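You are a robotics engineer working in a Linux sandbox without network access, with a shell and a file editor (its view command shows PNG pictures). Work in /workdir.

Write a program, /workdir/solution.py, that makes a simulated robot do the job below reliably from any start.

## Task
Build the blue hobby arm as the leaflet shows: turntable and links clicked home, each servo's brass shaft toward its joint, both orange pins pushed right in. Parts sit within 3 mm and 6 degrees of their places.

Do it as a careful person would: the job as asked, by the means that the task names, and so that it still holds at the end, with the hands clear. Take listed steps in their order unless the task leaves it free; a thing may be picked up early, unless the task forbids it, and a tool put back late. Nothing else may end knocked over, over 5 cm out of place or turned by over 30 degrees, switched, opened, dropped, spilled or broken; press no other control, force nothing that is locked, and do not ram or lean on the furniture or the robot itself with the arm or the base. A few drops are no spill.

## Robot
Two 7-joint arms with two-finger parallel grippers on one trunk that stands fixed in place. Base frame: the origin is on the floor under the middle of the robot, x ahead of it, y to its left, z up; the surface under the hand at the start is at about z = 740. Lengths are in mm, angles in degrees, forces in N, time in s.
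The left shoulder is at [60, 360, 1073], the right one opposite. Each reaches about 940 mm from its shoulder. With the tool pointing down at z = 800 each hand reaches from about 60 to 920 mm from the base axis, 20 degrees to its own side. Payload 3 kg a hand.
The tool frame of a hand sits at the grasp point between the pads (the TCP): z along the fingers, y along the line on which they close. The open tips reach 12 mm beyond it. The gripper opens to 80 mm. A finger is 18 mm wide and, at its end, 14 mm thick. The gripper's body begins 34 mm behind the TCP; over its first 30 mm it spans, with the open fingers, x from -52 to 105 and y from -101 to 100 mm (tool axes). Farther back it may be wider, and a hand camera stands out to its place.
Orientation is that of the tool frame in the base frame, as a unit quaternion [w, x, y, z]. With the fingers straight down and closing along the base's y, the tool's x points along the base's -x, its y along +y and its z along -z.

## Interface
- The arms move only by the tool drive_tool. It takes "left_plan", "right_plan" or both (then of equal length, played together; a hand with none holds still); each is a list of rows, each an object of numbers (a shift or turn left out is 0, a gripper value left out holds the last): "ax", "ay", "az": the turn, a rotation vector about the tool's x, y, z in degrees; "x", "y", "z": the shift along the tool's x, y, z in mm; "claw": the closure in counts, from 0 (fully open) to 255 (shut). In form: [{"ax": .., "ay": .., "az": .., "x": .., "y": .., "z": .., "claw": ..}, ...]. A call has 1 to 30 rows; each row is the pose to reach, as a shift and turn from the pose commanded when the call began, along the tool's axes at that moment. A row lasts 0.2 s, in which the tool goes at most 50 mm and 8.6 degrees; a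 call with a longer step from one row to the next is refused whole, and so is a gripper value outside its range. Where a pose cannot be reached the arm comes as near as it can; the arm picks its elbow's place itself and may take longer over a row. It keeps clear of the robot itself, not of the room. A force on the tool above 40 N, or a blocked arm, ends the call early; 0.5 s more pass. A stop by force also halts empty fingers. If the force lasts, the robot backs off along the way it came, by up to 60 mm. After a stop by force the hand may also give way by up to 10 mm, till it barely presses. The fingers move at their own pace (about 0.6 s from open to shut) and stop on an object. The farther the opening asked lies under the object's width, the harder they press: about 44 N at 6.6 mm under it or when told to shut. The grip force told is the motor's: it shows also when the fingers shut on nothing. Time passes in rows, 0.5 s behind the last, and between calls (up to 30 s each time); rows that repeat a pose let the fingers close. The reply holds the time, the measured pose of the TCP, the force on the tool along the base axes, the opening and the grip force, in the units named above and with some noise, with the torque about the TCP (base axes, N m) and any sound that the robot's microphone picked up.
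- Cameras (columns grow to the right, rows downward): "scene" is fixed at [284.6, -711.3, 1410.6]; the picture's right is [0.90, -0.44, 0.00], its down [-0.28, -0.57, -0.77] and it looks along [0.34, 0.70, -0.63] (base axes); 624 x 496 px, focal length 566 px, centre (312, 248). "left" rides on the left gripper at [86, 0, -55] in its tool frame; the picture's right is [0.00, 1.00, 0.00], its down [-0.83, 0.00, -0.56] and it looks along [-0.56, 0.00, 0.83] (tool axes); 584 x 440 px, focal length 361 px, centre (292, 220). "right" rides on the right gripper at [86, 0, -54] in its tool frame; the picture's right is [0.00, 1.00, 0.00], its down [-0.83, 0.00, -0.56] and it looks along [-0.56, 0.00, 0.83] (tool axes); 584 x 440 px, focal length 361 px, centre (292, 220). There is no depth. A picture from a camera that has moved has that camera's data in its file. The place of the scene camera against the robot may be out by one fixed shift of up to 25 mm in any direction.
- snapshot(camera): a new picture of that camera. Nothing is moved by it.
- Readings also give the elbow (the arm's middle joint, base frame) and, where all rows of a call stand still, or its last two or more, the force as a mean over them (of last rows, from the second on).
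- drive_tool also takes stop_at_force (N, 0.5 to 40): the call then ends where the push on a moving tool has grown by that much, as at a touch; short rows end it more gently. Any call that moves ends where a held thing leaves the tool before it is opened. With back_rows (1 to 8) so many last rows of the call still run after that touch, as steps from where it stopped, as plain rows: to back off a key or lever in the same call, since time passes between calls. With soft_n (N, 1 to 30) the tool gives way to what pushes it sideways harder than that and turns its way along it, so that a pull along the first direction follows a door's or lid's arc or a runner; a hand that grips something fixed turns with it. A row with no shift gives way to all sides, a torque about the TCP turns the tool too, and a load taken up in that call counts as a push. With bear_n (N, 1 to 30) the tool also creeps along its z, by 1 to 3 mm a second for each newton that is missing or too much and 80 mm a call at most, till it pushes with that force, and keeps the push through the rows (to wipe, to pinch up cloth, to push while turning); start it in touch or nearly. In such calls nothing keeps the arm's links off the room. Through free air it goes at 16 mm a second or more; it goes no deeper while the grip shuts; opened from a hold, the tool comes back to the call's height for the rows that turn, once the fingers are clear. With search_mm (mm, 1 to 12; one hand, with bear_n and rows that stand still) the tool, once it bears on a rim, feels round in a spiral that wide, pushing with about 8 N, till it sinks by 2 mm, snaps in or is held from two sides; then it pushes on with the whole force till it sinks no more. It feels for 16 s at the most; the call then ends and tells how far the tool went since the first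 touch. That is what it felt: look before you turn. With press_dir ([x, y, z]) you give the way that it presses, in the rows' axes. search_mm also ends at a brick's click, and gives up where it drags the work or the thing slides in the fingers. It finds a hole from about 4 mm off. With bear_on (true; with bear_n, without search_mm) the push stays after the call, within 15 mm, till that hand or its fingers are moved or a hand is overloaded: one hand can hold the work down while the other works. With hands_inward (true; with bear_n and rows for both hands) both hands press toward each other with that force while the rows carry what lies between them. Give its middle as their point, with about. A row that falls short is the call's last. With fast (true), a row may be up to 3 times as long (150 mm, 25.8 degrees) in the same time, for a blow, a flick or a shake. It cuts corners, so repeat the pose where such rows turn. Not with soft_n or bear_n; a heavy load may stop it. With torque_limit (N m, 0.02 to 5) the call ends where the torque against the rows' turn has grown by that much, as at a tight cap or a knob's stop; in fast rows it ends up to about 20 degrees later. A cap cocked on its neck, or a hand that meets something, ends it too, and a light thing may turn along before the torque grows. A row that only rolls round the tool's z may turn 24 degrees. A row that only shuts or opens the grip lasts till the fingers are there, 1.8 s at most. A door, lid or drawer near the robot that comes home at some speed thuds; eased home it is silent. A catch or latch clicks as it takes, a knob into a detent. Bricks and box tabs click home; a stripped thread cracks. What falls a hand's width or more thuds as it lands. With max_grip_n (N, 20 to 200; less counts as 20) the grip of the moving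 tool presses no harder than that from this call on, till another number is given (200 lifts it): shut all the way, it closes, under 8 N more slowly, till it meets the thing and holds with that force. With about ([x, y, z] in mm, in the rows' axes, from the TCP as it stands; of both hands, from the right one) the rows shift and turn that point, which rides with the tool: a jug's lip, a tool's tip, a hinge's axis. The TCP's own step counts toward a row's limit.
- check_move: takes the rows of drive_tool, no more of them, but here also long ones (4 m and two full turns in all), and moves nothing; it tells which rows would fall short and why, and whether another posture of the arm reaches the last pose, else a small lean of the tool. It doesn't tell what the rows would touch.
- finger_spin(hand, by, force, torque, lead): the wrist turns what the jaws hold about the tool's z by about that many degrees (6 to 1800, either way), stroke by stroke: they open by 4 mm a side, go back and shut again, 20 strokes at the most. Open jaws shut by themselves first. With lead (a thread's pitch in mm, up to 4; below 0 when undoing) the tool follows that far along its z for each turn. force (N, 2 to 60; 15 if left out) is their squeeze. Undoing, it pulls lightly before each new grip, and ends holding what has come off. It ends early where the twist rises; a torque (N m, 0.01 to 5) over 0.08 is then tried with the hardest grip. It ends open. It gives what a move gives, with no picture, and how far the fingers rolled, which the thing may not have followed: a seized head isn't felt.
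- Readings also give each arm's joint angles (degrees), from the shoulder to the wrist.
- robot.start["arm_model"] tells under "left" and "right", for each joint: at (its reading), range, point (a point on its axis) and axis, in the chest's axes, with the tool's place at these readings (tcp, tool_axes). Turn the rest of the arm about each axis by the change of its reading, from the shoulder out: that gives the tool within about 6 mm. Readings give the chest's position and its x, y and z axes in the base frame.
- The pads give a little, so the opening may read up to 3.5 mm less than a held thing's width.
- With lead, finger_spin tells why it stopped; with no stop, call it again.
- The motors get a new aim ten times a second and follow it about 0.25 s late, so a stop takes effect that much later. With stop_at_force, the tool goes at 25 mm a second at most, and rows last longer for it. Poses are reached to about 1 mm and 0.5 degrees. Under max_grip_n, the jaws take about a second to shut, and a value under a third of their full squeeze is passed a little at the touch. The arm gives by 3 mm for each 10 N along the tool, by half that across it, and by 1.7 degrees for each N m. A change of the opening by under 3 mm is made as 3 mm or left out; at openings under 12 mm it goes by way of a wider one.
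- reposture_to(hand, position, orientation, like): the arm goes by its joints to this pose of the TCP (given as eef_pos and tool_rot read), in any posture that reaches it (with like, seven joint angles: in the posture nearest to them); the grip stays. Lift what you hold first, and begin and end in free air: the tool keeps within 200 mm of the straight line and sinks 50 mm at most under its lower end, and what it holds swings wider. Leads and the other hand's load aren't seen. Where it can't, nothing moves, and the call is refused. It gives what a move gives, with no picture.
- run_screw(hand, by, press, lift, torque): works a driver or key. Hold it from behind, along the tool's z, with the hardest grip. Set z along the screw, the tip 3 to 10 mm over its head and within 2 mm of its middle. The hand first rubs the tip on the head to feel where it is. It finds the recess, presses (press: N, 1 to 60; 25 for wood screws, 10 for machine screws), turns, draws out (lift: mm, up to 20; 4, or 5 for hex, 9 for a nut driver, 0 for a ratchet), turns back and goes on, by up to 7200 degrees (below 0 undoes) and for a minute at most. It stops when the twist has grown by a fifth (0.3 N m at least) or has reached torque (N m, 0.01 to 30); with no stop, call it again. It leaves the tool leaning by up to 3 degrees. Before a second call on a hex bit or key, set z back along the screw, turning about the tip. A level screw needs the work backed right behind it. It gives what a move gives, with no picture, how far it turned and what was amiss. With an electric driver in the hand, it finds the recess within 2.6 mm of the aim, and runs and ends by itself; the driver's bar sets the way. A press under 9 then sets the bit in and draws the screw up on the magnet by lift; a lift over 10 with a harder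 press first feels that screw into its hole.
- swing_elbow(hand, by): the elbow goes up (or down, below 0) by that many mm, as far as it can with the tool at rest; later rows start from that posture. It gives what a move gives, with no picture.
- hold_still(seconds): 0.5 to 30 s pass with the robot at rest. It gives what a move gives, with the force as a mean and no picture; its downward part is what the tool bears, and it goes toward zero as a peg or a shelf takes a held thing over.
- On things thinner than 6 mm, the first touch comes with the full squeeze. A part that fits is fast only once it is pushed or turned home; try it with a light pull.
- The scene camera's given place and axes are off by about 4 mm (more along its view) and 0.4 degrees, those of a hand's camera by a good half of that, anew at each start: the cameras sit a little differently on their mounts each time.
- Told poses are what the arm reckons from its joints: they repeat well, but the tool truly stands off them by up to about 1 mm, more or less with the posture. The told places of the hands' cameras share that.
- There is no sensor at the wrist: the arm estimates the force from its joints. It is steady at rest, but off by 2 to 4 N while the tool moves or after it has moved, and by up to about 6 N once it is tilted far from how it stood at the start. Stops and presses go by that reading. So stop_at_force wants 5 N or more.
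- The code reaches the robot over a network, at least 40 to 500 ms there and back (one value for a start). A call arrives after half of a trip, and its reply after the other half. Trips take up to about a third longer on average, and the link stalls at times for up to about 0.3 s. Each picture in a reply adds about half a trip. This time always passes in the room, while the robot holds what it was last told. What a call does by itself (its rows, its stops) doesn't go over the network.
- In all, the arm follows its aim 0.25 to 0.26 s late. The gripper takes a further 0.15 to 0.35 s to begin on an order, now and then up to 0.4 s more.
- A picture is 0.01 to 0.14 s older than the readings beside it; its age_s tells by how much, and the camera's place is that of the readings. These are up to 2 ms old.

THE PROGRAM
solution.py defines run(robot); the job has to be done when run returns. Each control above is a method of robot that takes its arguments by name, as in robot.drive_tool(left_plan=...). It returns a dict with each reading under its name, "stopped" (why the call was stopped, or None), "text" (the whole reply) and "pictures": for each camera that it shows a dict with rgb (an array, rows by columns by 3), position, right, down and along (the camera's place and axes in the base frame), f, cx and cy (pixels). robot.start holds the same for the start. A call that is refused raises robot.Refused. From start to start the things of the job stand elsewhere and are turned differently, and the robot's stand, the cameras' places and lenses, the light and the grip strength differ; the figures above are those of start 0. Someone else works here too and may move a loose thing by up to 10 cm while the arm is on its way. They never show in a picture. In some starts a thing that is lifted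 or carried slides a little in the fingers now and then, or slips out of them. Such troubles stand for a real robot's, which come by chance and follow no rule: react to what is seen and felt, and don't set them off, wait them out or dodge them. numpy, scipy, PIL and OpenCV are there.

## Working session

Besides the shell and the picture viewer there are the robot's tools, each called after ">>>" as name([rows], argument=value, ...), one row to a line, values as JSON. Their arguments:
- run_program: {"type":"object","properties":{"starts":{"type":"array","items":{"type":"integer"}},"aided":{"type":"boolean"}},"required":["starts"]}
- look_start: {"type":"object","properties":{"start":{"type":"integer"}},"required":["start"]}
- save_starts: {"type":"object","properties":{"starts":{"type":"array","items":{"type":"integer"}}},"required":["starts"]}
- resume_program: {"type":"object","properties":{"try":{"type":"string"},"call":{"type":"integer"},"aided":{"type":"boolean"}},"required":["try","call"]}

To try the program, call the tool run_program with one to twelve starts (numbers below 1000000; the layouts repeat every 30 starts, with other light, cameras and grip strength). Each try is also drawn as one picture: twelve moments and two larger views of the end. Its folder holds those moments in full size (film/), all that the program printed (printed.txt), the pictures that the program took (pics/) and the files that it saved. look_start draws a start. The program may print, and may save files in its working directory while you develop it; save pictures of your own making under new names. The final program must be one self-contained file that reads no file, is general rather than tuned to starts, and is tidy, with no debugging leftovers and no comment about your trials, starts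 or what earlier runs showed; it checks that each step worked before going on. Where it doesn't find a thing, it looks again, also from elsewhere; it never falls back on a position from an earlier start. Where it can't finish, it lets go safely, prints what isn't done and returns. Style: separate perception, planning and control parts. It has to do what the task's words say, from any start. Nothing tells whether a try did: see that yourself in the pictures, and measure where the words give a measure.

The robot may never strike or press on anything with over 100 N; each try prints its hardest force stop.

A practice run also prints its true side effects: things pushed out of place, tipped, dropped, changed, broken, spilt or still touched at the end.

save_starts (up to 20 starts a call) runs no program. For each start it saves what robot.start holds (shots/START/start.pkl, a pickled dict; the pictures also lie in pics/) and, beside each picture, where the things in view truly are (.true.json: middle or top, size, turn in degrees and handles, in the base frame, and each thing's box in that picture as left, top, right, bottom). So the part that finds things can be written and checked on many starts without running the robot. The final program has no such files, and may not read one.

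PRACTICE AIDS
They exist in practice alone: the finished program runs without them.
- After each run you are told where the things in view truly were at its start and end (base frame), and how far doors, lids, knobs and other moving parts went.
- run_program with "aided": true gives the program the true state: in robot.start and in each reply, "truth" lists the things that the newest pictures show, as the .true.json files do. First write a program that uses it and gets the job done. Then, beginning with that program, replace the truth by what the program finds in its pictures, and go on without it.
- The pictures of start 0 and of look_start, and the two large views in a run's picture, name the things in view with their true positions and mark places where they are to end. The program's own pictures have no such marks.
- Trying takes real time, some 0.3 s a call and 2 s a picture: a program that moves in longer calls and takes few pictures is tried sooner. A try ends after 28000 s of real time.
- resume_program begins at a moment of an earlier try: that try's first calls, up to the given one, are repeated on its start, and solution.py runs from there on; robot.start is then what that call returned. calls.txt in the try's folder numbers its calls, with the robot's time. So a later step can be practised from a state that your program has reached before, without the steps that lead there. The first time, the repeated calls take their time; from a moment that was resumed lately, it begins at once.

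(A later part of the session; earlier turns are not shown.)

>>> run_program(starts=[177,178,179,180,181,182,183,184,185,186])

```text
start 177: the program ran to its end; ended at 2268 s after 984 calls; force stops 0; side effects: none; picture: runs/068_start177/film.png
truly, at the start (base frame, mm): base motor middle [615.0, 213.0, 755.0], turned -37.0 degrees; ring bearing middle [492.0, 87.0, 745.0], turned -75.0 degrees; large servo middle [720.0, 138.0, 760.0], turned -3.0 degrees; small servo middle [528.0, -19.0, 752.0], turned -122.0 degrees; gripper palm middle [663.0, -329.0, 756.0], turned -68.0 degrees; gripper finger middle [474.0, -271.0, 749.0], turned 104.0 degrees; gripper finger middle [787.0, -229.0, 749.0], turned -91.0 degrees; joint pin middle [556.0, -58.0, 748.0], turned -92.0 degrees; joint pin middle [594.0, -175.0, 748.0], turned -70.0 degrees; turntable middle [516.0, 204.0, 766.0], turned 113.0 degrees; upper arm link middle [741.0, -22.0, 760.0], turned 160.0 degrees; forearm link middle [661.0, -198.0, 748.0], turned 85.0 degrees; finger stand middle [565.0, -255.0, 747.0], turned -90.0 degrees; target cup middle [545.0, -410.0, 762.0], turned 90.0 degrees; link stand middle [735.0, -135.0, 753.0], turned -90.0 degrees; screw pack middle [555.0, 445.0, 748.0], turned -98.0 degrees
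truly, at the end (base frame, mm): large servo middle [638.0, 15.0, 796.0], turned -90.0 degrees; small servo middle [632.0, -13.0, 887.0], turned -90.0 degrees; gripper palm middle [604.0, -106.0, 908.0], turned -91.0 degrees; gripper finger middle [581.0, -132.0, 914.0], turned -91.0 degrees; gripper finger middle [625.0, -132.0, 914.0], turned -92.0 degrees; joint pin middle [595.0, 15.0, 806.0], turned -91.0 degrees; joint pin middle [595.0, -13.0, 894.0], turned -90.0 degrees; turntable middle [620.0, 15.0, 796.0], turned -90.0 degrees; upper arm link middle [619.0, -2.0, 843.0], turned -90.0 degrees; forearm link middle [604.0, -60.0, 884.0], turned -90.0 degrees; finger stand middle [565.0, -255.0, 747.0], turned -90.0 degrees; target cup middle [545.0, -410.0, 762.0], turned 90.0 degrees; link stand middle [735.0, -135.0, 753.0], turned -90.0 degrees; target cup middle [655.0, -410.0, 762.0], turned 90.0 degrees; screw pack middle [555.0, 445.0, 748.0], turned -98.0 degrees
truly, parts that move: white spares box inner wall turns from 90 (shut) to 0 (open) degrees: -0 at the start, -0 to -0 on the way, -0 at the end; white spares box wall top turns from 90 (shut) to 0 (open) degrees: -0 at the start, -0 to -0 on the way, -0 at the end; white spares box right front ear turns from 90 (shut) to 0 (open) degrees: -0 at the start, -0 to -0 on the way, -0 at the end; white spares box right side turns from 90 (shut) to 0 (open) degrees: -0 at the start, -0 to -0 on the way, -0 at the end; white spares box front wall turns from 90 (shut) to 0 (open) degrees: -0 at the start, -0 to -0 on the way, -0 at the end; white spares box right back ear turns from 90 (shut) to 0 (open) degrees: 0 at the start, 0 to 0 on the way, 0 at the end
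983 calls 2500s; lay upper arm; lay small servo; 141:the ring bearing is not where it was.; handover; 979:The arm is built.

start 178: the program ran to its end; ended at 2334 s after 1065 calls; force stops 0; side effects: none; picture: runs/068_start178/film.png
truly, at the start (base frame, mm): base motor middle [517.0, 64.0, 755.0], turned 88.0 degrees; ring bearing middle [541.0, 242.0, 745.0], turned -118.0 degrees; large servo middle [747.0, 162.0, 760.0], turned -45.0 degrees; small servo middle [516.0, 19.0, 752.0], turned 75.0 degrees; gripper palm middle [631.0, -109.0, 756.0], turned 61.0 degrees; gripper finger middle [526.0, 147.0, 749.0], turned 33.0 degrees; gripper finger middle [484.0, -219.0, 749.0], turned -74.0 degrees; joint pin middle [424.0, 57.0, 748.0], turned -88.0 degrees; joint pin middle [543.0, -67.0, 748.0], turned -56.0 degrees; turntable middle [663.0, 281.0, 766.0], turned 9.0 degrees; upper arm link middle [671.0, 91.0, 762.0], turned 103.0 degrees; forearm link middle [683.0, -30.0, 752.0], turned 36.0 degrees; target cup middle [655.0, -360.0, 762.0], turned 90.0 degrees; target cup middle [545.0, -360.0, 762.0], turned 90.0 degrees; finger stand middle [565.0, -205.0, 747.0], turned -90.0 degrees; target cup middle [655.0, -440.0, 762.0], turned 90.0 degrees
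truly, at the end (base frame, mm): large servo middle [638.0, 65.0, 796.0], turned -91.0 degrees; small servo middle [632.0, 37.0, 887.0], turned -91.0 degrees; gripper palm middle [604.0, -56.0, 908.0], turned -90.0 degrees; gripper finger middle [626.0, -82.0, 914.0], turned -89.0 degrees; gripper finger middle [582.0, -81.0, 914.0], turned -89.0 degrees; joint pin middle [595.0, 37.0, 894.0], turned -89.0 degrees; joint pin middle [595.0, 65.0, 806.0], turned -93.0 degrees; turntable middle [620.0, 65.0, 796.0], turned -90.0 degrees; upper arm link middle [619.0, 48.0, 843.0], turned -90.0 degrees; forearm link middle [604.0, -10.0, 884.0], turned -90.0 degrees; target cup middle [655.0, -360.0, 762.0], turned 90.0 degrees; target cup middle [545.0, -360.0, 762.0], turned 90.0 degrees; finger stand middle [565.0, -205.0, 747.0], turned -90.0 degrees; target cup middle [655.0, -440.0, 762.0], turned 90.0 degrees; target cup middle [545.0, -440.0, 762.0], turned 90.0 degrees; link stand middle [735.0, -85.0, 753.0], turned -90.0 degrees
truly, parts that move: white spares box right front ear turns from 90 (shut) to 0 (open) degrees: -0 at the start, -0 to -0 on the way, -0 at the end; white spares box right side turns from 90 (shut) to 0 (open) degrees: -0 at the start, -0 to -0 on the way, -0 at the end; white spares box inner wall turns from 90 (shut) to 0 (open) degrees: -0 at the start, -0 to -0 on the way, -0 at the end; white spares box wall top turns from 90 (shut) to 0 (open) degrees: -0 at the start, -0 to -0 on the way, -0 at the end; white spares box right back ear turns from 90 (shut) to 0 (open) degrees: 0 at the start, 0 to 0 on the way, 0 at the end
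1064 calls 2660s; lay upper arm; lay forearm; lay gripper palm; lay gripper finger; 140:the base motor is not where it was.; 347:the upper arm is not where it was.; handover; 1060:The arm is built.

start 179: the program ran to its end; ended at 2228 s after 1061 calls; force stops 0; side effects: none; picture: runs/068_start179/film.png
truly, at the start (base frame, mm): base motor middle [436.0, 48.0, 755.0], turned 37.0 degrees; ring bearing middle [441.0, -199.0, 745.0], turned -46.0 degrees; large servo middle [753.0, -4.0, 760.0], turned 44.0 degrees; small servo middle [522.0, -123.0, 752.0], turned -76.0 degrees; gripper palm middle [618.0, -429.0, 756.0], turned 112.0 degrees; gripper finger middle [331.0, -179.0, 749.0], turned -147.0 degrees; gripper finger middle [625.0, -263.0, 749.0], turned -66.0 degrees; joint pin middle [499.0, -80.0, 748.0], turned -118.0 degrees; joint pin middle [544.0, -180.0, 748.0], turned -96.0 degrees; turntable middle [647.0, 34.0, 766.0], turned 91.0 degrees; upper arm link middle [679.0, -75.0, 759.0], turned 102.0 degrees; forearm link middle [734.0, -148.0, 753.0], turned 153.0 degrees; finger stand middle [565.0, -355.0, 747.0], turned -90.0 degrees; target cup middle [545.0, -510.0, 762.0], turned 90.0 degrees; target cup middle [655.0, -510.0, 762.0], turned 90.0 degrees; link stand middle [735.0, -235.0, 753.0], turned -90.0 degrees
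truly, at the end (base frame, mm): large servo middle [638.0, -85.0, 796.0], turned -90.0 degrees; small servo middle [632.0, -113.0, 887.0], turned -90.0 degrees; gripper palm middle [604.0, -206.0, 908.0], turned -90.0 degrees; gripper finger middle [627.0, -232.0, 914.0], turned -90.0 degrees; gripper finger middle [582.0, -231.0, 914.0], turned -89.0 degrees; joint pin middle [595.0, -84.0, 806.0], turned -93.0 degrees; joint pin middle [595.0, -113.0, 894.0], turned -89.0 degrees; turntable middle [620.0, -85.0, 796.0], turned -90.0 degrees; upper arm link middle [619.0, -102.0, 843.0], turned -90.0 degrees; forearm link middle [604.0, -160.0, 884.0], turned -90.0 degrees; finger stand middle [565.0, -355.0, 747.0], turned -90.0 degrees; target cup middle [545.0, -510.0, 762.0], turned 90.0 degrees; target cup middle [655.0, -510.0, 762.0], turned 90.0 degrees; link stand middle [735.0, -235.0, 753.0], turned -90.0 degrees; screw pack middle [555.0, 345.0, 748.0], turned -98.0 degrees; target cup middle [545.0, -590.0, 762.0], turned 90.0 degrees
truly, parts that move: white spares box inner wall turns from 90 (shut) to 0 (open) degrees: -0 at the start, -0 to -0 on the way, -0 at the end; white spares box wall top turns from 90 (shut) to 0 (open) degrees: -0 at the start, -0 to -0 on the way, -0 at the end; white spares box right front ear turns from 90 (shut) to 0 (open) degrees: -0 at the start, -0 to -0 on the way, -0 at the end; white spares box right side turns from 90 (shut) to 0 (open) degrees: -0 at the start, -0 to -0 on the way, -0 at the end; white spares box right back ear turns from 90 (shut) to 0 (open) degrees: 0 at the start, 0 to 0 on the way, 0 at the end; white spares box front wall turns from 90 (shut) to 0 (open) degrees: -0 at the start, -0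 to -0 on the way, -0 at the end; white spares box left front ear turns from 90 (shut) to 0 (open) degrees: -0 at the start, -0 to -0 on the way, -0 at the end
1061 calls 2621s; lay upper arm; lay small servo; lay gripper finger; handover; 580:pop; RECLICK; 1058:The arm is built.

start 180: the program ran to its end; ended at 2261 s after 1010 calls; force stops 0; side effects: none; picture: runs/068_start180/film.png
truly, at the start (base frame, mm): base motor middle [529.0, 177.0, 755.0], turned 86.0 degrees; ring bearing middle [530.0, 70.0, 745.0], turned 128.0 degrees; large servo middle [766.0, 106.0, 760.0], turned 129.0 degrees; small servo middle [578.0, -11.0, 752.0], turned 29.0 degrees; gripper palm middle [880.0, -288.0, 756.0], turned 68.0 degrees; gripper finger middle [718.0, -245.0, 749.0], turned -7.0 degrees; gripper finger middle [533.0, -346.0, 749.0], turned -23.0 degrees; joint pin middle [690.0, -179.0, 748.0], turned -117.0 degrees; joint pin middle [682.0, -69.0, 748.0], turned -94.0 degrees; turntable middle [682.0, 136.0, 766.0], turned -100.0 degrees; upper arm link middle [750.0, 0.0, 759.0], turned 88.0 degrees; forearm link middle [798.0, -144.0, 753.0], turned -155.0 degrees; finger stand middle [615.0, -255.0, 747.0], turned -90.0 degrees; target cup middle [595.0, -410.0, 762.0], turned 90.0 degrees; target cup middle [705.0, -410.0, 762.0], turned 90.0 degrees; target cup middle [595.0, -490.0, 762.0], turned 90.0 degrees
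truly, at the end (base frame, mm): large servo middle [688.0, 15.0, 796.0], turned -90.0 degrees; small servo middle [682.0, -13.0, 887.0], turned -90.0 degrees; gripper palm middle [654.0, -106.0, 908.0], turned -88.0 degrees; gripper finger middle [676.0, -131.0, 914.0], turned -90.0 degrees; gripper finger middle [632.0, -132.0, 914.0], turned -90.0 degrees; joint pin middle [645.0, 15.0, 806.0], turned -90.0 degrees; joint pin middle [645.0, -13.0, 894.0], turned -89.0 degrees; turntable middle [670.0, 15.0, 796.0], turned -90.0 degrees; upper arm link middle [669.0, -2.0, 843.0], turned -90.0 degrees; forearm link middle [654.0, -60.0, 884.0], turned -90.0 degrees; finger stand middle [615.0, -255.0, 747.0], turned -90.0 degrees; target cup middle [595.0, -410.0, 762.0], turned 90.0 degrees; target cup middle [705.0, -410.0, 762.0], turned 90.0 degrees; target cup middle [595.0, -490.0, 762.0], turned 90.0 degrees; link stand middle [785.0, -135.0, 753.0], turned -90.0 degrees
truly, parts that move: white spares box inner wall turns from 90 (shut) to 0 (open) degrees: -0 at the start, -0 to -0 on the way, -0 at the end; white spares box right side turns from 90 (shut) to 0 (open) degrees: -0 at the start, -0 to -0 on the way, -0 at the end; white spares box right back ear turns from 90 (shut) to 0 (open) degrees: 0 at the start, 0 to 0 on the way, 0 at the end; white spares box wall top turns from 90 (shut) to 0 (open) degrees: -0 at the start, -0 to -0 on the way, -0 at the end; white spares box right lid wing turns from 90 (shut) to 0 (open) degrees: 0 at the start, 0 to 0 on the way, 0 at the end; white spares box right front ear turns from 90 (shut) to 0 (open) degrees: -0 at the start, -0 to -0 on the way, -0 at the end
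1009 calls 2569s; lay joint pin; lay joint pin; lay small servo; handover; handover; 1005:The arm is built.

start 181: the program ran to its end; ended at 2462 s after 1071 calls; force stops 0; side effects: none; picture: runs/068_start181/film.png
truly, at the start (base frame, mm): base motor middle [589.0, 139.0, 755.0], turned -72.0 degrees; ring bearing middle [572.0, 19.0, 745.0], turned -91.0 degrees; large servo middle [655.0, 98.0, 760.0], turned -98.0 degrees; small servo middle [603.0, 83.0, 752.0], turned 141.0 degrees; gripper palm middle [511.0, -92.0, 756.0], turned 98.0 degrees; gripper finger middle [666.0, -104.0, 749.0], turned 16.0 degrees; gripper finger middle [404.0, -48.0, 749.0], turned 37.0 degrees; joint pin middle [584.0, -61.0, 748.0], turned -95.0 degrees; joint pin middle [655.0, -176.0, 748.0], turned -100.0 degrees; turntable middle [793.0, 206.0, 766.0], turned -138.0 degrees; upper arm link middle [729.0, 10.0, 756.0], turned -147.0 degrees; forearm link middle [752.0, -130.0, 754.0], turned -77.0 degrees; finger stand middle [615.0, -255.0, 747.0], turned -90.0 degrees; link stand middle [777.0, -148.0, 753.0], turned -90.0 degrees; hobby arm leaflet middle [929.0, -89.0, 873.0], turned -89.0 degrees; target cup middle [705.0, -410.0, 762.0], turned 90.0 degrees
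truly, at the end (base frame, mm): large servo middle [688.0, 15.0, 796.0], turned -90.0 degrees; small servo middle [682.0, -13.0, 887.0], turned -90.0 degrees; gripper palm middle [654.0, -107.0, 908.0], turned -90.0 degrees; gripper finger middle [632.0, -132.0, 914.0], turned -91.0 degrees; gripper finger middle [677.0, -132.0, 914.0], turned -89.0 degrees; joint pin middle [645.0, 15.0, 806.0], turned -91.0 degrees; joint pin middle [645.0, -14.0, 894.0], turned -89.0 degrees; turntable middle [670.0, 15.0, 796.0], turned -90.0 degrees; upper arm link middle [669.0, -2.0, 843.0], turned -90.0 degrees; forearm link middle [654.0, -61.0, 884.0], turned -90.0 degrees; finger stand middle [615.0, -255.0, 747.0], turned -90.0 degrees; link stand middle [777.0, -148.0, 753.0], turned -90.0 degrees; hobby arm leaflet middle [929.0, -89.0, 873.0], turned -89.0 degrees; target cup middle [705.0, -410.0, 762.0], turned 90.0 degrees; target cup middle [595.0, -410.0, 762.0], turned 90.0 degrees
truly, parts that move: white spares box inner wall turns from 90 (shut) to 0 (open) degrees: -0 at the start, -0 to -0 on the way, -0 at the end; white spares box wall top turns from 90 (shut) to 0 (open) degrees: -0 at the start, -0 to -0 on the way, -0 at the end; white spares box right front ear turns from 90 (shut) to 0 (open) degrees: -0 at the start, -0 to -0 on the way, -0 at the end; white spares box right side turns from 90 (shut) to 0 (open) degrees: -0 at the start, -0 to -0 on the way, -0 at the end; white spares box right back ear turns from 90 (shut) to 0 (open) degrees: 0 at the start, 0 to 0 on the way, 0 at the end
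1071 calls 2643s; lay large servo; lay upper arm; lay joint pin; lay small servo; lay gripper finger; handover; 1068:The arm is built.

start 182: the program ran to its end; ended at 2093 s after 1056 calls; force stops 0; side effects: none; picture: runs/068_start182/film.png
truly, at the start (base frame, mm): base motor middle [674.0, 278.0, 755.0], turned 89.0 degrees; ring bearing middle [607.0, 220.0, 745.0], turned -90.0 degrees; large servo middle [767.0, 144.0, 760.0], turned 14.0 degrees; small servo middle [524.0, 27.0, 752.0], turned -10.0 degrees; gripper palm middle [548.0, -277.0, 756.0], turned 4.0 degrees; gripper finger middle [566.0, 74.0, 749.0], turned 142.0 degrees; gripper finger middle [549.0, -98.0, 749.0], turned -156.0 degrees; joint pin middle [644.0, -24.0, 748.0], turned -75.0 degrees; joint pin middle [582.0, 12.0, 748.0], turned -60.0 degrees; turntable middle [851.0, 222.0, 766.0], turned 82.0 degrees; upper arm link middle [854.0, 96.0, 759.0], turned 13.0 degrees; forearm link middle [851.0, -119.0, 750.0], turned -88.0 degrees; finger stand middle [665.0, -205.0, 747.0], turned -90.0 degrees; screw pack middle [655.0, 495.0, 748.0], turned -98.0 degrees; target cup middle [645.0, -360.0, 762.0], turned 90.0 degrees; target cup middle [755.0, -360.0, 762.0], turned 90.0 degrees
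truly, at the end (base frame, mm): large servo middle [738.0, 65.0, 796.0], turned -91.0 degrees; small servo middle [731.0, 37.0, 887.0], turned -91.0 degrees; gripper palm middle [703.0, -56.0, 908.0], turned -89.0 degrees; gripper finger middle [682.0, -81.0, 914.0], turned -88.0 degrees; gripper finger middle [725.0, -81.0, 914.0], turned -88.0 degrees; joint pin middle [695.0, 66.0, 806.0], turned -94.0 degrees; joint pin middle [694.0, 37.0, 894.0], turned -89.0 degrees; turntable middle [720.0, 65.0, 796.0], turned -91.0 degrees; upper arm link middle [719.0, 48.0, 843.0], turned -91.0 degrees; forearm link middle [703.0, -10.0, 884.0], turned -91.0 degrees; finger stand middle [665.0, -205.0, 747.0], turned -90.0 degrees; screw pack middle [655.0, 495.0, 748.0], turned -98.0 degrees; target cup middle [645.0, -360.0, 762.0], turned 90.0 degrees; target cup middle [755.0, -360.0, 762.0], turned 90.0 degrees; link stand middle [808.0, -111.0, 753.0], turned -103.0 degrees
truly, parts that move: white spares box right front ear turns from 90 (shut) to 0 (open) degrees: -0 at the start, -0 to -0 on the way, -0 at the end; white spares box right side turns from 90 (shut) to 0 (open) degrees: -0 at the start, -0 to -0 on the way, -0 at the end
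1056 calls 2391s; 181:the turntable has turned.; handover; lay forearm; handover; 1052:The arm is built.

start 183: the program ran to its end; ended at 1957 s after 972 calls; force stops 0; side effects: none; picture: runs/068_start183/film.png
truly, at the start (base frame, mm): base motor middle [577.0, 148.0, 755.0], turned 171.0 degrees; ring bearing middle [550.0, 263.0, 745.0], turned -86.0 degrees; large servo middle [778.0, 236.0, 760.0], turned 23.0 degrees; small servo middle [574.0, -34.0, 752.0], turned -89.0 degrees; gripper palm middle [831.0, -296.0, 756.0], turned 18.0 degrees; gripper finger middle [409.0, -88.0, 749.0], turned 145.0 degrees; gripper finger middle [717.0, -223.0, 749.0], turned 26.0 degrees; joint pin middle [549.0, 48.0, 748.0], turned -84.0 degrees; joint pin middle [648.0, -12.0, 748.0], turned -105.0 degrees; turntable middle [679.0, 252.0, 766.0], turned 68.0 degrees; upper arm link middle [748.0, 74.0, 759.0], turned -133.0 degrees; forearm link middle [702.0, -109.0, 748.0], turned 91.0 degrees; target cup middle [595.0, -360.0, 762.0], turned 90.0 degrees; finger stand middle [615.0, -205.0, 747.0], turned -90.0 degrees; target cup middle [705.0, -360.0, 762.0], turned 90.0 degrees; target cup middle [595.0, -440.0, 762.0], turned 90.0 degrees
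truly, at the end (base frame, mm): large servo middle [688.0, 65.0, 796.0], turned -89.0 degrees; small servo middle [682.0, 37.0, 887.0], turned -89.0 degrees; gripper palm middle [655.0, -56.0, 908.0], turned -91.0 degrees; gripper finger middle [632.0, -81.0, 914.0], turned -92.0 degrees; gripper finger middle [677.0, -82.0, 914.0], turned -92.0 degrees; joint pin middle [645.0, 65.0, 806.0], turned -91.0 degrees; joint pin middle [645.0, 37.0, 894.0], turned -90.0 degrees; turntable middle [670.0, 65.0, 796.0], turned -89.0 degrees; upper arm link middle [669.0, 48.0, 843.0], turned -89.0 degrees; forearm link middle [655.0, -10.0, 884.0], turned -89.0 degrees; target cup middle [595.0, -360.0, 762.0], turned 90.0 degrees; finger stand middle [615.0, -205.0, 747.0], turned -90.0 degrees; target cup middle [705.0, -360.0, 762.0], turned 90.0 degrees; target cup middle [595.0, -440.0, 762.0], turned 90.0 degrees; target cup middle [705.0, -440.0, 762.0], turned 90.0 degrees; link stand middle [785.0, -85.0, 753.0], turned -90.0 degrees
truly, parts that move: white spares box right front ear turns from 90 (shut) to 0 (open) degrees: -0 at the start, -0 to -0 on the way, -0 at the end; white spares box right side turns from 90 (shut) to 0 (open) degrees: -0 at the start, -0 to -0 on the way, -0 at the end; white spares box inner wall turns from 90 (shut) to 0 (open) degrees: -0 at the start, -0 to -0 on the way, -0 at the end; white spares box right lid wing turns from 90 (shut) to 0 (open) degrees: 0 at the start, 0 to 0 on the way, 0 at the end; white spares box front wall turns from 90 (shut) to 0 (open) degrees: -0 at the start, -0 to -0 on the way, -0 at the end
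972 calls 2280s; lay upper arm; lay joint pin; handover; 969:The arm is built.

start 184: the program ran to its end; ended at 2206 s after 1063 calls; force stops 0; side effects: none; picture: runs/068_start184/film.png
truly, at the start (base frame, mm): base motor middle [457.0, 134.0, 755.0], turned -14.0 degrees; ring bearing middle [546.0, 30.0, 745.0], turned -95.0 degrees; large servo middle [825.0, 50.0, 760.0], turned -12.0 degrees; small servo middle [595.0, -117.0, 752.0], turned 142.0 degrees; gripper palm middle [839.0, -407.0, 756.0], turned -51.0 degrees; gripper finger middle [653.0, -213.0, 749.0], turned 51.0 degrees; gripper finger middle [642.0, -155.0, 749.0], turned -165.0 degrees; joint pin middle [561.0, -64.0, 748.0], turned -122.0 degrees; joint pin middle [530.0, -186.0, 748.0], turned -64.0 degrees; turntable middle [673.0, 97.0, 766.0], turned 168.0 degrees; upper arm link middle [781.0, -90.0, 768.0], turned 173.0 degrees; forearm link middle [735.0, -221.0, 752.0], turned 19.0 degrees; finger stand middle [615.0, -305.0, 747.0], turned -90.0 degrees; screw pack middle [605.0, 395.0, 748.0], turned -98.0 degrees; target cup middle [595.0, -460.0, 762.0], turned 90.0 degrees; grease tin middle [725.0, 400.0, 748.0], turned -80.0 degrees
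truly, at the end (base frame, mm): large servo middle [688.0, -35.0, 796.0], turned -90.0 degrees; small servo middle [682.0, -63.0, 887.0], turned -90.0 degrees; gripper palm middle [654.0, -157.0, 908.0], turned -91.0 degrees; gripper finger middle [632.0, -182.0, 914.0], turned -90.0 degrees; gripper finger middle [675.0, -182.0, 914.0], turned -91.0 degrees; joint pin middle [645.0, -35.0, 806.0], turned -93.0 degrees; joint pin middle [645.0, -64.0, 894.0], turned -89.0 degrees; turntable middle [670.0, -35.0, 796.0], turned -90.0 degrees; upper arm link middle [669.0, -52.0, 843.0], turned -90.0 degrees; forearm link middle [654.0, -111.0, 884.0], turned -90.0 degrees; finger stand middle [615.0, -305.0, 747.0], turned -90.0 degrees; target cup middle [595.0, -460.0, 762.0], turned 90.0 degrees; screw pack middle [605.0, 395.0, 748.0], turned -98.0 degrees; grease tin middle [725.0, 400.0, 748.0], turned -80.0 degrees
truly, parts that move: white spares box inner wall turns from 90 (shut) to 0 (open) degrees: -0 at the start, -0 to -0 on the way, -0 at the end; white spares box wall top turns from 90 (shut) to 0 (open) degrees: -0 at the start, -0 to -0 on the way, -0 at the end; white spares box right front ear turns from 90 (shut) to 0 (open) degrees: -0 at the start, -0 to -0 on the way, -0 at the end; white spares box right side turns from 90 (shut) to 0 (open) degrees: -0 at the start, -0 to -0 on the way, -0 at the end; white spares box front wall turns from 90 (shut) to 0 (open) degrees: -0 at the start, -0 to -0 on the way, -0 at the end; white spares box right back ear turns from 90 (shut) to 0 (open) degrees: 0 at the start, 0 to 0 on the way, 0 at the end
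1062 calls 2601s; lay upper arm; lay small servo; lay gripper finger; lay gripper finger; lay large servo; handover; 579:the forearm has slid in the jaws.; handover; 913:the gripper finger slipped out.; 1059:The arm is built.

start 185: the program ran to its end; ended at 2083 s after 1037 calls; force stops 0; side effects: none; picture: runs/068_start185/film.png
truly, at the start (base frame, mm): base motor middle [523.0, 123.0, 755.0], turned 157.0 degrees; ring bearing middle [319.0, 92.0, 745.0], turned 97.0 degrees; large servo middle [733.0, 96.0, 760.0], turned 118.0 degrees; small servo middle [634.0, -138.0, 752.0], turned 44.0 degrees; gripper palm middle [406.0, 40.0, 756.0], turned 169.0 degrees; gripper finger middle [615.0, -84.0, 749.0], turned 164.0 degrees; gripper finger middle [492.0, -320.0, 749.0], turned -63.0 degrees; joint pin middle [506.0, -50.0, 748.0], turned -120.0 degrees; joint pin middle [511.0, -120.0, 748.0], turned -57.0 degrees; turntable middle [693.0, 207.0, 766.0], turned 73.0 degrees; upper arm link middle [751.0, -18.0, 759.0], turned -54.0 degrees; forearm link middle [744.0, -259.0, 753.0], turned -178.0 degrees; finger stand middle [565.0, -255.0, 747.0], turned -90.0 degrees; screw pack middle [555.0, 445.0, 748.0], turned -98.0 degrees; target cup middle [545.0, -410.0, 762.0], turned 90.0 degrees; grease tin middle [675.0, 450.0, 748.0], turned -80.0 degrees
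truly, at the end (base frame, mm): large servo middle [638.0, 16.0, 796.0], turned -90.0 degrees; small servo middle [631.0, -13.0, 887.0], turned -91.0 degrees; gripper palm middle [601.0, -106.0, 908.0], turned -89.0 degrees; gripper finger middle [580.0, -132.0, 914.0], turned -89.0 degrees; gripper finger middle [624.0, -131.0, 914.0], turned -88.0 degrees; joint pin middle [595.0, 16.0, 806.0], turned -96.0 degrees; joint pin middle [594.0, -13.0, 894.0], turned -91.0 degrees; turntable middle [620.0, 15.0, 796.0], turned -90.0 degrees; upper arm link middle [619.0, -2.0, 843.0], turned -92.0 degrees; forearm link middle [602.0, -60.0, 884.0], turned -92.0 degrees; screw pack middle [555.0, 445.0, 748.0], turned -98.0 degrees; finger stand middle [565.0, -255.0, 747.0], turned -90.0 degrees; grease tin middle [675.0, 450.0, 748.0], turned -80.0 degrees; target cup middle [545.0, -410.0, 762.0], turned 90.0 degrees; target cup middle [655.0, -410.0, 762.0], turned 90.0 degrees
truly, parts that move: white spares box right front ear turns from 90 (shut) to 0 (open) degrees: -0 at the start, -0 to -0 on the way, -0 at the end; white spares box inner wall turns from 90 (shut) to 0 (open) degrees: -0 at the start, -0 to -0 on the way, -0 at the end; white spares box right side turns from 90 (shut) to 0 (open) degrees: -0 at the start, -0 to -0 on the way, -0 at the end; white spares box front wall turns from 90 (shut) to 0 (open) degrees: -0 at the start, -0 to -0 on the way, -0 at the end; white spares box wall top turns from 90 (shut) to 0 (open) degrees: -0 at the start, -0 to -0 on the way, -0 at the end
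1037 calls 2500s; lay small servo; lay gripper finger; handover; handover; 887:the gripper finger slipped out.; 1033:The arm is built.

start 186: the program ran to its end; ended at 2479 s after 1081 calls; force stops 0; side effects: none; picture: runs/068_start186/film.png
truly, at the start (base frame, mm): base motor middle [623.0, -169.0, 755.0], turned -110.0 degrees; ring bearing middle [481.0, -32.0, 745.0], turned 39.0 degrees; large servo middle [760.0, 252.0, 760.0], turned -145.0 degrees; small servo middle [583.0, 50.0, 752.0], turned -126.0 degrees; gripper palm middle [717.0, 170.0, 756.0], turned 1.0 degrees; gripper finger middle [681.0, -53.0, 749.0], turned -146.0 degrees; gripper finger middle [611.0, -277.0, 752.0], turned -165.0 degrees; joint pin middle [512.0, 50.0, 748.0], turned -105.0 degrees; joint pin middle [705.0, -125.0, 748.0], turned -110.0 degrees; turntable middle [557.0, 241.0, 766.0], turned -180.0 degrees; upper arm link middle [845.0, 65.0, 759.0], turned -98.0 degrees; forearm link middle [785.0, -102.0, 764.0], turned -90.0 degrees; target cup middle [595.0, -360.0, 762.0], turned 90.0 degrees; finger stand middle [668.0, -251.0, 747.0], turned -82.0 degrees; target cup middle [705.0, -360.0, 762.0], turned 90.0 degrees; target cup middle [595.0, -440.0, 762.0], turned 90.0 degrees
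truly, at the end (base frame, mm): large servo middle [688.0, 65.0, 796.0], turned -90.0 degrees; small servo middle [682.0, 37.0, 887.0], turned -90.0 degrees; gripper palm middle [654.0, -56.0, 908.0], turned -90.0 degrees; gripper finger middle [633.0, -82.0, 914.0], turned -90.0 degrees; gripper finger middle [677.0, -82.0, 914.0], turned -89.0 degrees; joint pin middle [645.0, 65.0, 806.0], turned -90.0 degrees; joint pin middle [645.0, 37.0, 894.0], turned -89.0 degrees; turntable middle [670.0, 65.0, 796.0], turned -90.0 degrees; upper arm link middle [669.0, 48.0, 843.0], turned -90.0 degrees; forearm link middle [654.0, -10.0, 884.0], turned -90.0 degrees; target cup middle [595.0, -360.0, 762.0], turned 90.0 degrees; target cup middle [705.0, -360.0, 762.0], turned 90.0 degrees; finger stand middle [668.0, -251.0, 747.0], turned -82.0 degrees; target cup middle [595.0, -440.0, 762.0], turned 90.0 degrees; target cup middle [705.0, -440.0, 762.0], turned 90.0 degrees
truly, parts that move: white spares box inner wall turns from 90 (shut) to 0 (open) degrees: -0 at the start, -0 to -0 on the way, -0 at the end; white spares box right front ear turns from 90 (shut) to 0 (open) degrees: -0 at the start, -0 to -0 on the way, -0 at the end; white spares box right side turns from 90 (shut) to 0 (open) degrees: -0 at the start, -0 to -0 on the way, -0 at the end; white spares box right back ear turns from 90 (shut) to 0 (open) degrees: 0 at the start, 0 to 0 on the way, 0 at the end
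1081 calls 2587s; lay joint pin; lay gripper palm; lay gripper finger; 156:the ring bearing is not where it was.; 219:thud; 219:the right arm stopped: stopped (right hand): the held thing left the tool; the commanded pose is now the measured one.; 220:the turntable slipped out.; 246:the turntable slipped out.; lay upper arm; 605:the forearm has slid in the jaws.; 612:the forearm has slid in the jaws.; 1077:The arm is built.
```

```bash
cd /workdir && ls src && wc -l src/*.py && diff -r src /tmp/src_068 && echo same; grep -B1 SWUNG runs/068_*/log.txt | head -40
```

```text
a_head.py
b_geometry.py
c_kit.py
d_view.py
e_fit.py
f_search.py
ff_scene.py
g_arm.py
h_plan.py
i_machine.py
j_build.py
    19 src/a_head.py
   295 src/b_geometry.py
   325 src/c_kit.py
   178 src/d_view.py
   126 src/e_fit.py
   325 src/f_search.py
   163 src/ff_scene.py
   250 src/g_arm.py
   358 src/h_plan.py
   150 src/i_machine.py
   662 src/j_build.py
  2851 total
same
runs/068_start178/log.txt-[649 1941s] in_jaws sup 0.87 [0.87] like 1.00 n 201 wob [0.0] [-0.1, -0.0, 0.1, -0.3, 0.3, 0.1]
runs/068_start178/log.txt:[649 1942s] SWUNG False
--
runs/068_start179/log.txt-[612 1792s] in_jaws sup 0.79 [0.79] like 1.00 n 263 wob [0.0] [0.5, 0.0, -0.9, 0.1, -1.4, 0.1]
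runs/068_start179/log.txt:[612 1792s] SWUNG False
--
runs/068_start182/log.txt-[640 1658s] in_jaws sup 0.84 [0.84] like 1.00 n 224 wob [0.0] [-0.6, 0.0, 0.4, -0.5, -0.7, -0.4]
runs/068_start182/log.txt:[640 1658s] SWUNG False
--
runs/068_start184/log.txt-[650 1837s] in_jaws sup 0.80 [0.8] like 1.00 n 187 wob [0.0] [0.1, -0.0, -0.0, 0.3, 0.4, 0.0]
runs/068_start184/log.txt:[650 1838s] SWUNG False
```

```bash
cd /workdir && wc -l runs/068_start185/log.txt && grep -n -i -E "misplace|heading|angle|turn" runs/068_start185/log.txt | head -80
```

```text
833 runs/068_start185/log.txt
3:[58 156s] search turntable (array([ 73., 191.,  14.]), array([0., 0., 1.]))
50:[97 702s] misplacement out/aside/angle [ -5.16 144.88   0.64]
62:[110 748s] misplacement out/aside/angle [19.66  0.38  1.24]
88:[138 773s] misplacement out/aside/angle [0.08 0.5  0.32]
91:[143 786s] misplacement out/aside/angle [-19.88 310.32   0.12]
103:[159 836s] misplacement out/aside/angle [19.22  1.01  0.33]
120:[178 861s] misplacement out/aside/angle [0.01 0.71 0.03]
122:[182 874s] review turntable sup 0.82 [0.8, 0.84] like 0.99 n 1355 wob [0.3, 0.3] [1.1, 0.3, 0.3, -0.1, 0.0, 0.1]
123:[182 874s] misplacement out/aside/angle [-29.62 205.36 163.28]
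124:[182 877s] GRASP turntable left grip [  0. -16.  39.] w26 tilt 0 open 40 cost 0.3+0.2 at [708.2 202.3 778.9]
126:[185 881s] review turntable sup 0.79 [0.81, 0.84, 0.74] like 0.99 n 2116 wob [0.1, 0.5, 0.3] [-0.2, -0.2, 0.0, 0.0, 0.0, -0.0]
132:[189 885s] FIT turntable left grip [  0. -16.  39.] w26 tilt 0 open 40 cost 0.1+0.2 at [602.9  15.4 808.6]
135:[196 902s] misplacement out/aside/angle [19.58  1.26  0.51]
155:[222 939s] misplacement out/aside/angle [1.6  0.34 0.39]
156:[222 940s] misplacement out/aside/angle [1.6  0.34 0.39]
157:[222 940s] PRESS turntable
180:[250 979s] misplacement out/aside/angle [0.37 0.07 0.23]
183:[254 993s] misplacement out/aside/angle [-36.17 127.14 152.28]
193:[267 1022s] anchor turntable sup 0.81 [0.85, 0.75] like 0.97 n 837 wob [0.1, 0.3] [0.1, -0.1, 0.0, 0.1, 0.1, 0.1]
195:[267 1023s] misplacement out/aside/angle [32.79  2.09  0.62]
197:[270 1025s] anchor turntable sup 0.81 [0.85, 0.75] like 0.98 n 839 wob [0.2, 0.2] [0.1, -0.1, -0.0, 0.0, 0.0, -0.0]
199:[270 1026s] misplacement out/aside/angle [32.68  0.79  0.25]
235:[307 1055s] anchor turntable sup 0.78 [0.78, 0.78] like 0.96 n 1248 wob [0.4, 0.3] [0.2, 0.2, 0.1, -0.1, -0.1, 0.1]
236:[307 1056s] misplacement out/aside/angle [0.12 1.03 0.11]
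239:[314 1067s] misplacement out/aside/angle [-84.84 133.16 158.14]
258:[347 1265s] anchor turntable sup 0.75 [0.7, 0.82] like 0.98 n 1169 wob [0.5, 0.6] [-0.1, 0.0, -0.0, -0.1, -0.1, 0.2]
260:[347 1267s] misplacement out/aside/angle [60.32  1.1   0.46]
324:[413 1317s] anchor turntable sup 0.81 [0.79, 0.82] like 0.99 n 1049 wob [0.3, 0.3] [-0.1, 0.0, -0.1, 0.4, 0.1, -0.2]
325:[413 1320s] misplacement out/aside/angle [0.95 0.4  1.5 ]
326:[413 1320s] misplacement out/aside/angle [0.95 0.4  1.5 ]
330:[417 1331s] anchor turntable sup 0.78 [0.78] like 0.98 n 457 wob [0.3] [-0.1, -0.1, 0.1, 0.2, 0.0, -0.3]
350:[442 1356s] anchor turntable sup 0.78 [0.76, 0.81] like 0.99 n 1069 wob [0.4, 0.3] [0.1, 0.1, -0.1, -0.2, -0.1, 0.2]
351:[442 1358s] misplacement out/aside/angle [-0.14  0.19  1.15]
354:[450 1372s] misplacement out/aside/angle [89.43 87.56 29.97]
364:[466 1391s] anchor turntable sup 0.83 [0.87, 0.82] like 0.95 n 633 wob [0.3, 0.2] [-0.2, -0.1, -0.1, 0.0, 0.0, -0.1]
366:[466 1392s] misplacement out/aside/angle [34.31  1.04  0.26]
395:[502 1419s] anchor turntable sup 0.75 [0.73, 0.78] like 0.97 n 959 wob [0.4, 0.4] [0.1, 0.0, 0.0, 0.1, -0.0, 0.1]
396:[502 1420s] misplacement out/aside/angle [6.44 0.81 3.99]
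397:[502 1420s] misplacement out/aside/angle [6.44 0.81 3.99]
401:[506 1428s] anchor turntable sup 0.79 [0.79] like 1.00 n 459 wob [0.2] [0.1, 0.1, 0.0, -0.2, 0.0, 0.1]
421:[530 1449s] anchor turntable sup 0.75 [0.75, 0.76] like 0.97 n 974 wob [0.3, 0.4] [-0.0, -0.1, 0.1, 0.3, -0.1, -0.1]
422:[530 1450s] misplacement out/aside/angle [0.42 0.45 3.04]
425:[538 1461s] misplacement out/aside/angle [-129.41  243.81  117.64]
446:[571 1596s] misplacement out/aside/angle [58.11  0.41  0.69]
502:[627 1713s] misplacement out/aside/angle [1.24 0.28 0.39]
503:[627 1713s] misplacement out/aside/angle [1.24 0.28 0.39]
530:[657 1774s] misplacement out/aside/angle [0.03 0.1  0.22]
533:[665 1795s] misplacement out/aside/angle [ 80.48 182.87  34.35]
545:[680 1819s] misplacement out/aside/angle [34.11  0.46  0.7 ]
581:[723 1876s] misplacement out/aside/angle [6.57 0.72 3.72]
582:[723 1876s] misplacement out/aside/angle [6.57 0.72 3.72]
609:[756 1926s] misplacement out/aside/angle [0.34 0.57 2.36]
612:[761 1936s] misplacement out/aside/angle [-134.89  257.33  148.7 ]
624:[773 1960s] misplacement out/aside/angle [34.15  0.4   1.13]
662:[813 2025s] misplacement out/aside/angle [0.17 0.16 0.83]
665:[821 2035s] misplacement out/aside/angle [-153.26  242.81   99.87]
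677:[837 2072s] misplacement out/aside/angle [28.59  1.05  0.78]
709:[872 2127s] misplacement out/aside/angle [0.53 0.57 0.49]
712:[877 2137s] misplacement out/aside/angle [-163.21  229.8    30.76]
727:[898 2179s] misplacement out/aside/angle [-163.45  232.51   31.01]
739:[912 2216s] misplacement out/aside/angle [23.73  0.53  1.29]
770:[944 2283s] misplacement out/aside/angle [-0.28  0.45  1.12]
773:[949 2298s] misplacement out/aside/angle [-164.44  348.35   59.5 ]
785:[964 2327s] misplacement out/aside/angle [23.31  0.67  0.7 ]
817:[997 2384s] misplacement out/aside/angle [0.26 0.2  0.5 ]
819:[1005 2403s] anchor turntable sup 0.79 [0.8, 0.77] like 1.00 n 1060 wob [0.3, 0.4] [0.2, 0.1, -0.1, -0.4, 0.0, 0.3]
820:[1005 2405s] misplacement out/aside/angle [0.01 0.57 0.6 ]
821:[1010 2423s] anchor turntable sup 0.77 [0.78, 0.76] like 0.98 n 972 wob [0.2, 0.2] [-0.1, -0.0, -0.1, 0.2, 0.1, -0.2]
822:[1010 2426s] misplacement out/aside/angle [0.44 1.03 3.71]
824:[1017 2440s] misplacement out/aside/angle [0.69 0.44 2.98]
826:[1021 2458s] misplacement out/aside/angle [0.27 0.63 2.4 ]
828:[1025 2471s] misplacement out/aside/angle [0.51 0.78 2.72]
830:[1029 2482s] misplacement out/aside/angle [0.37 0.39 1.09]
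832:[1033 2495s] misplacement out/aside/angle [0.18 0.19 0.66]
```

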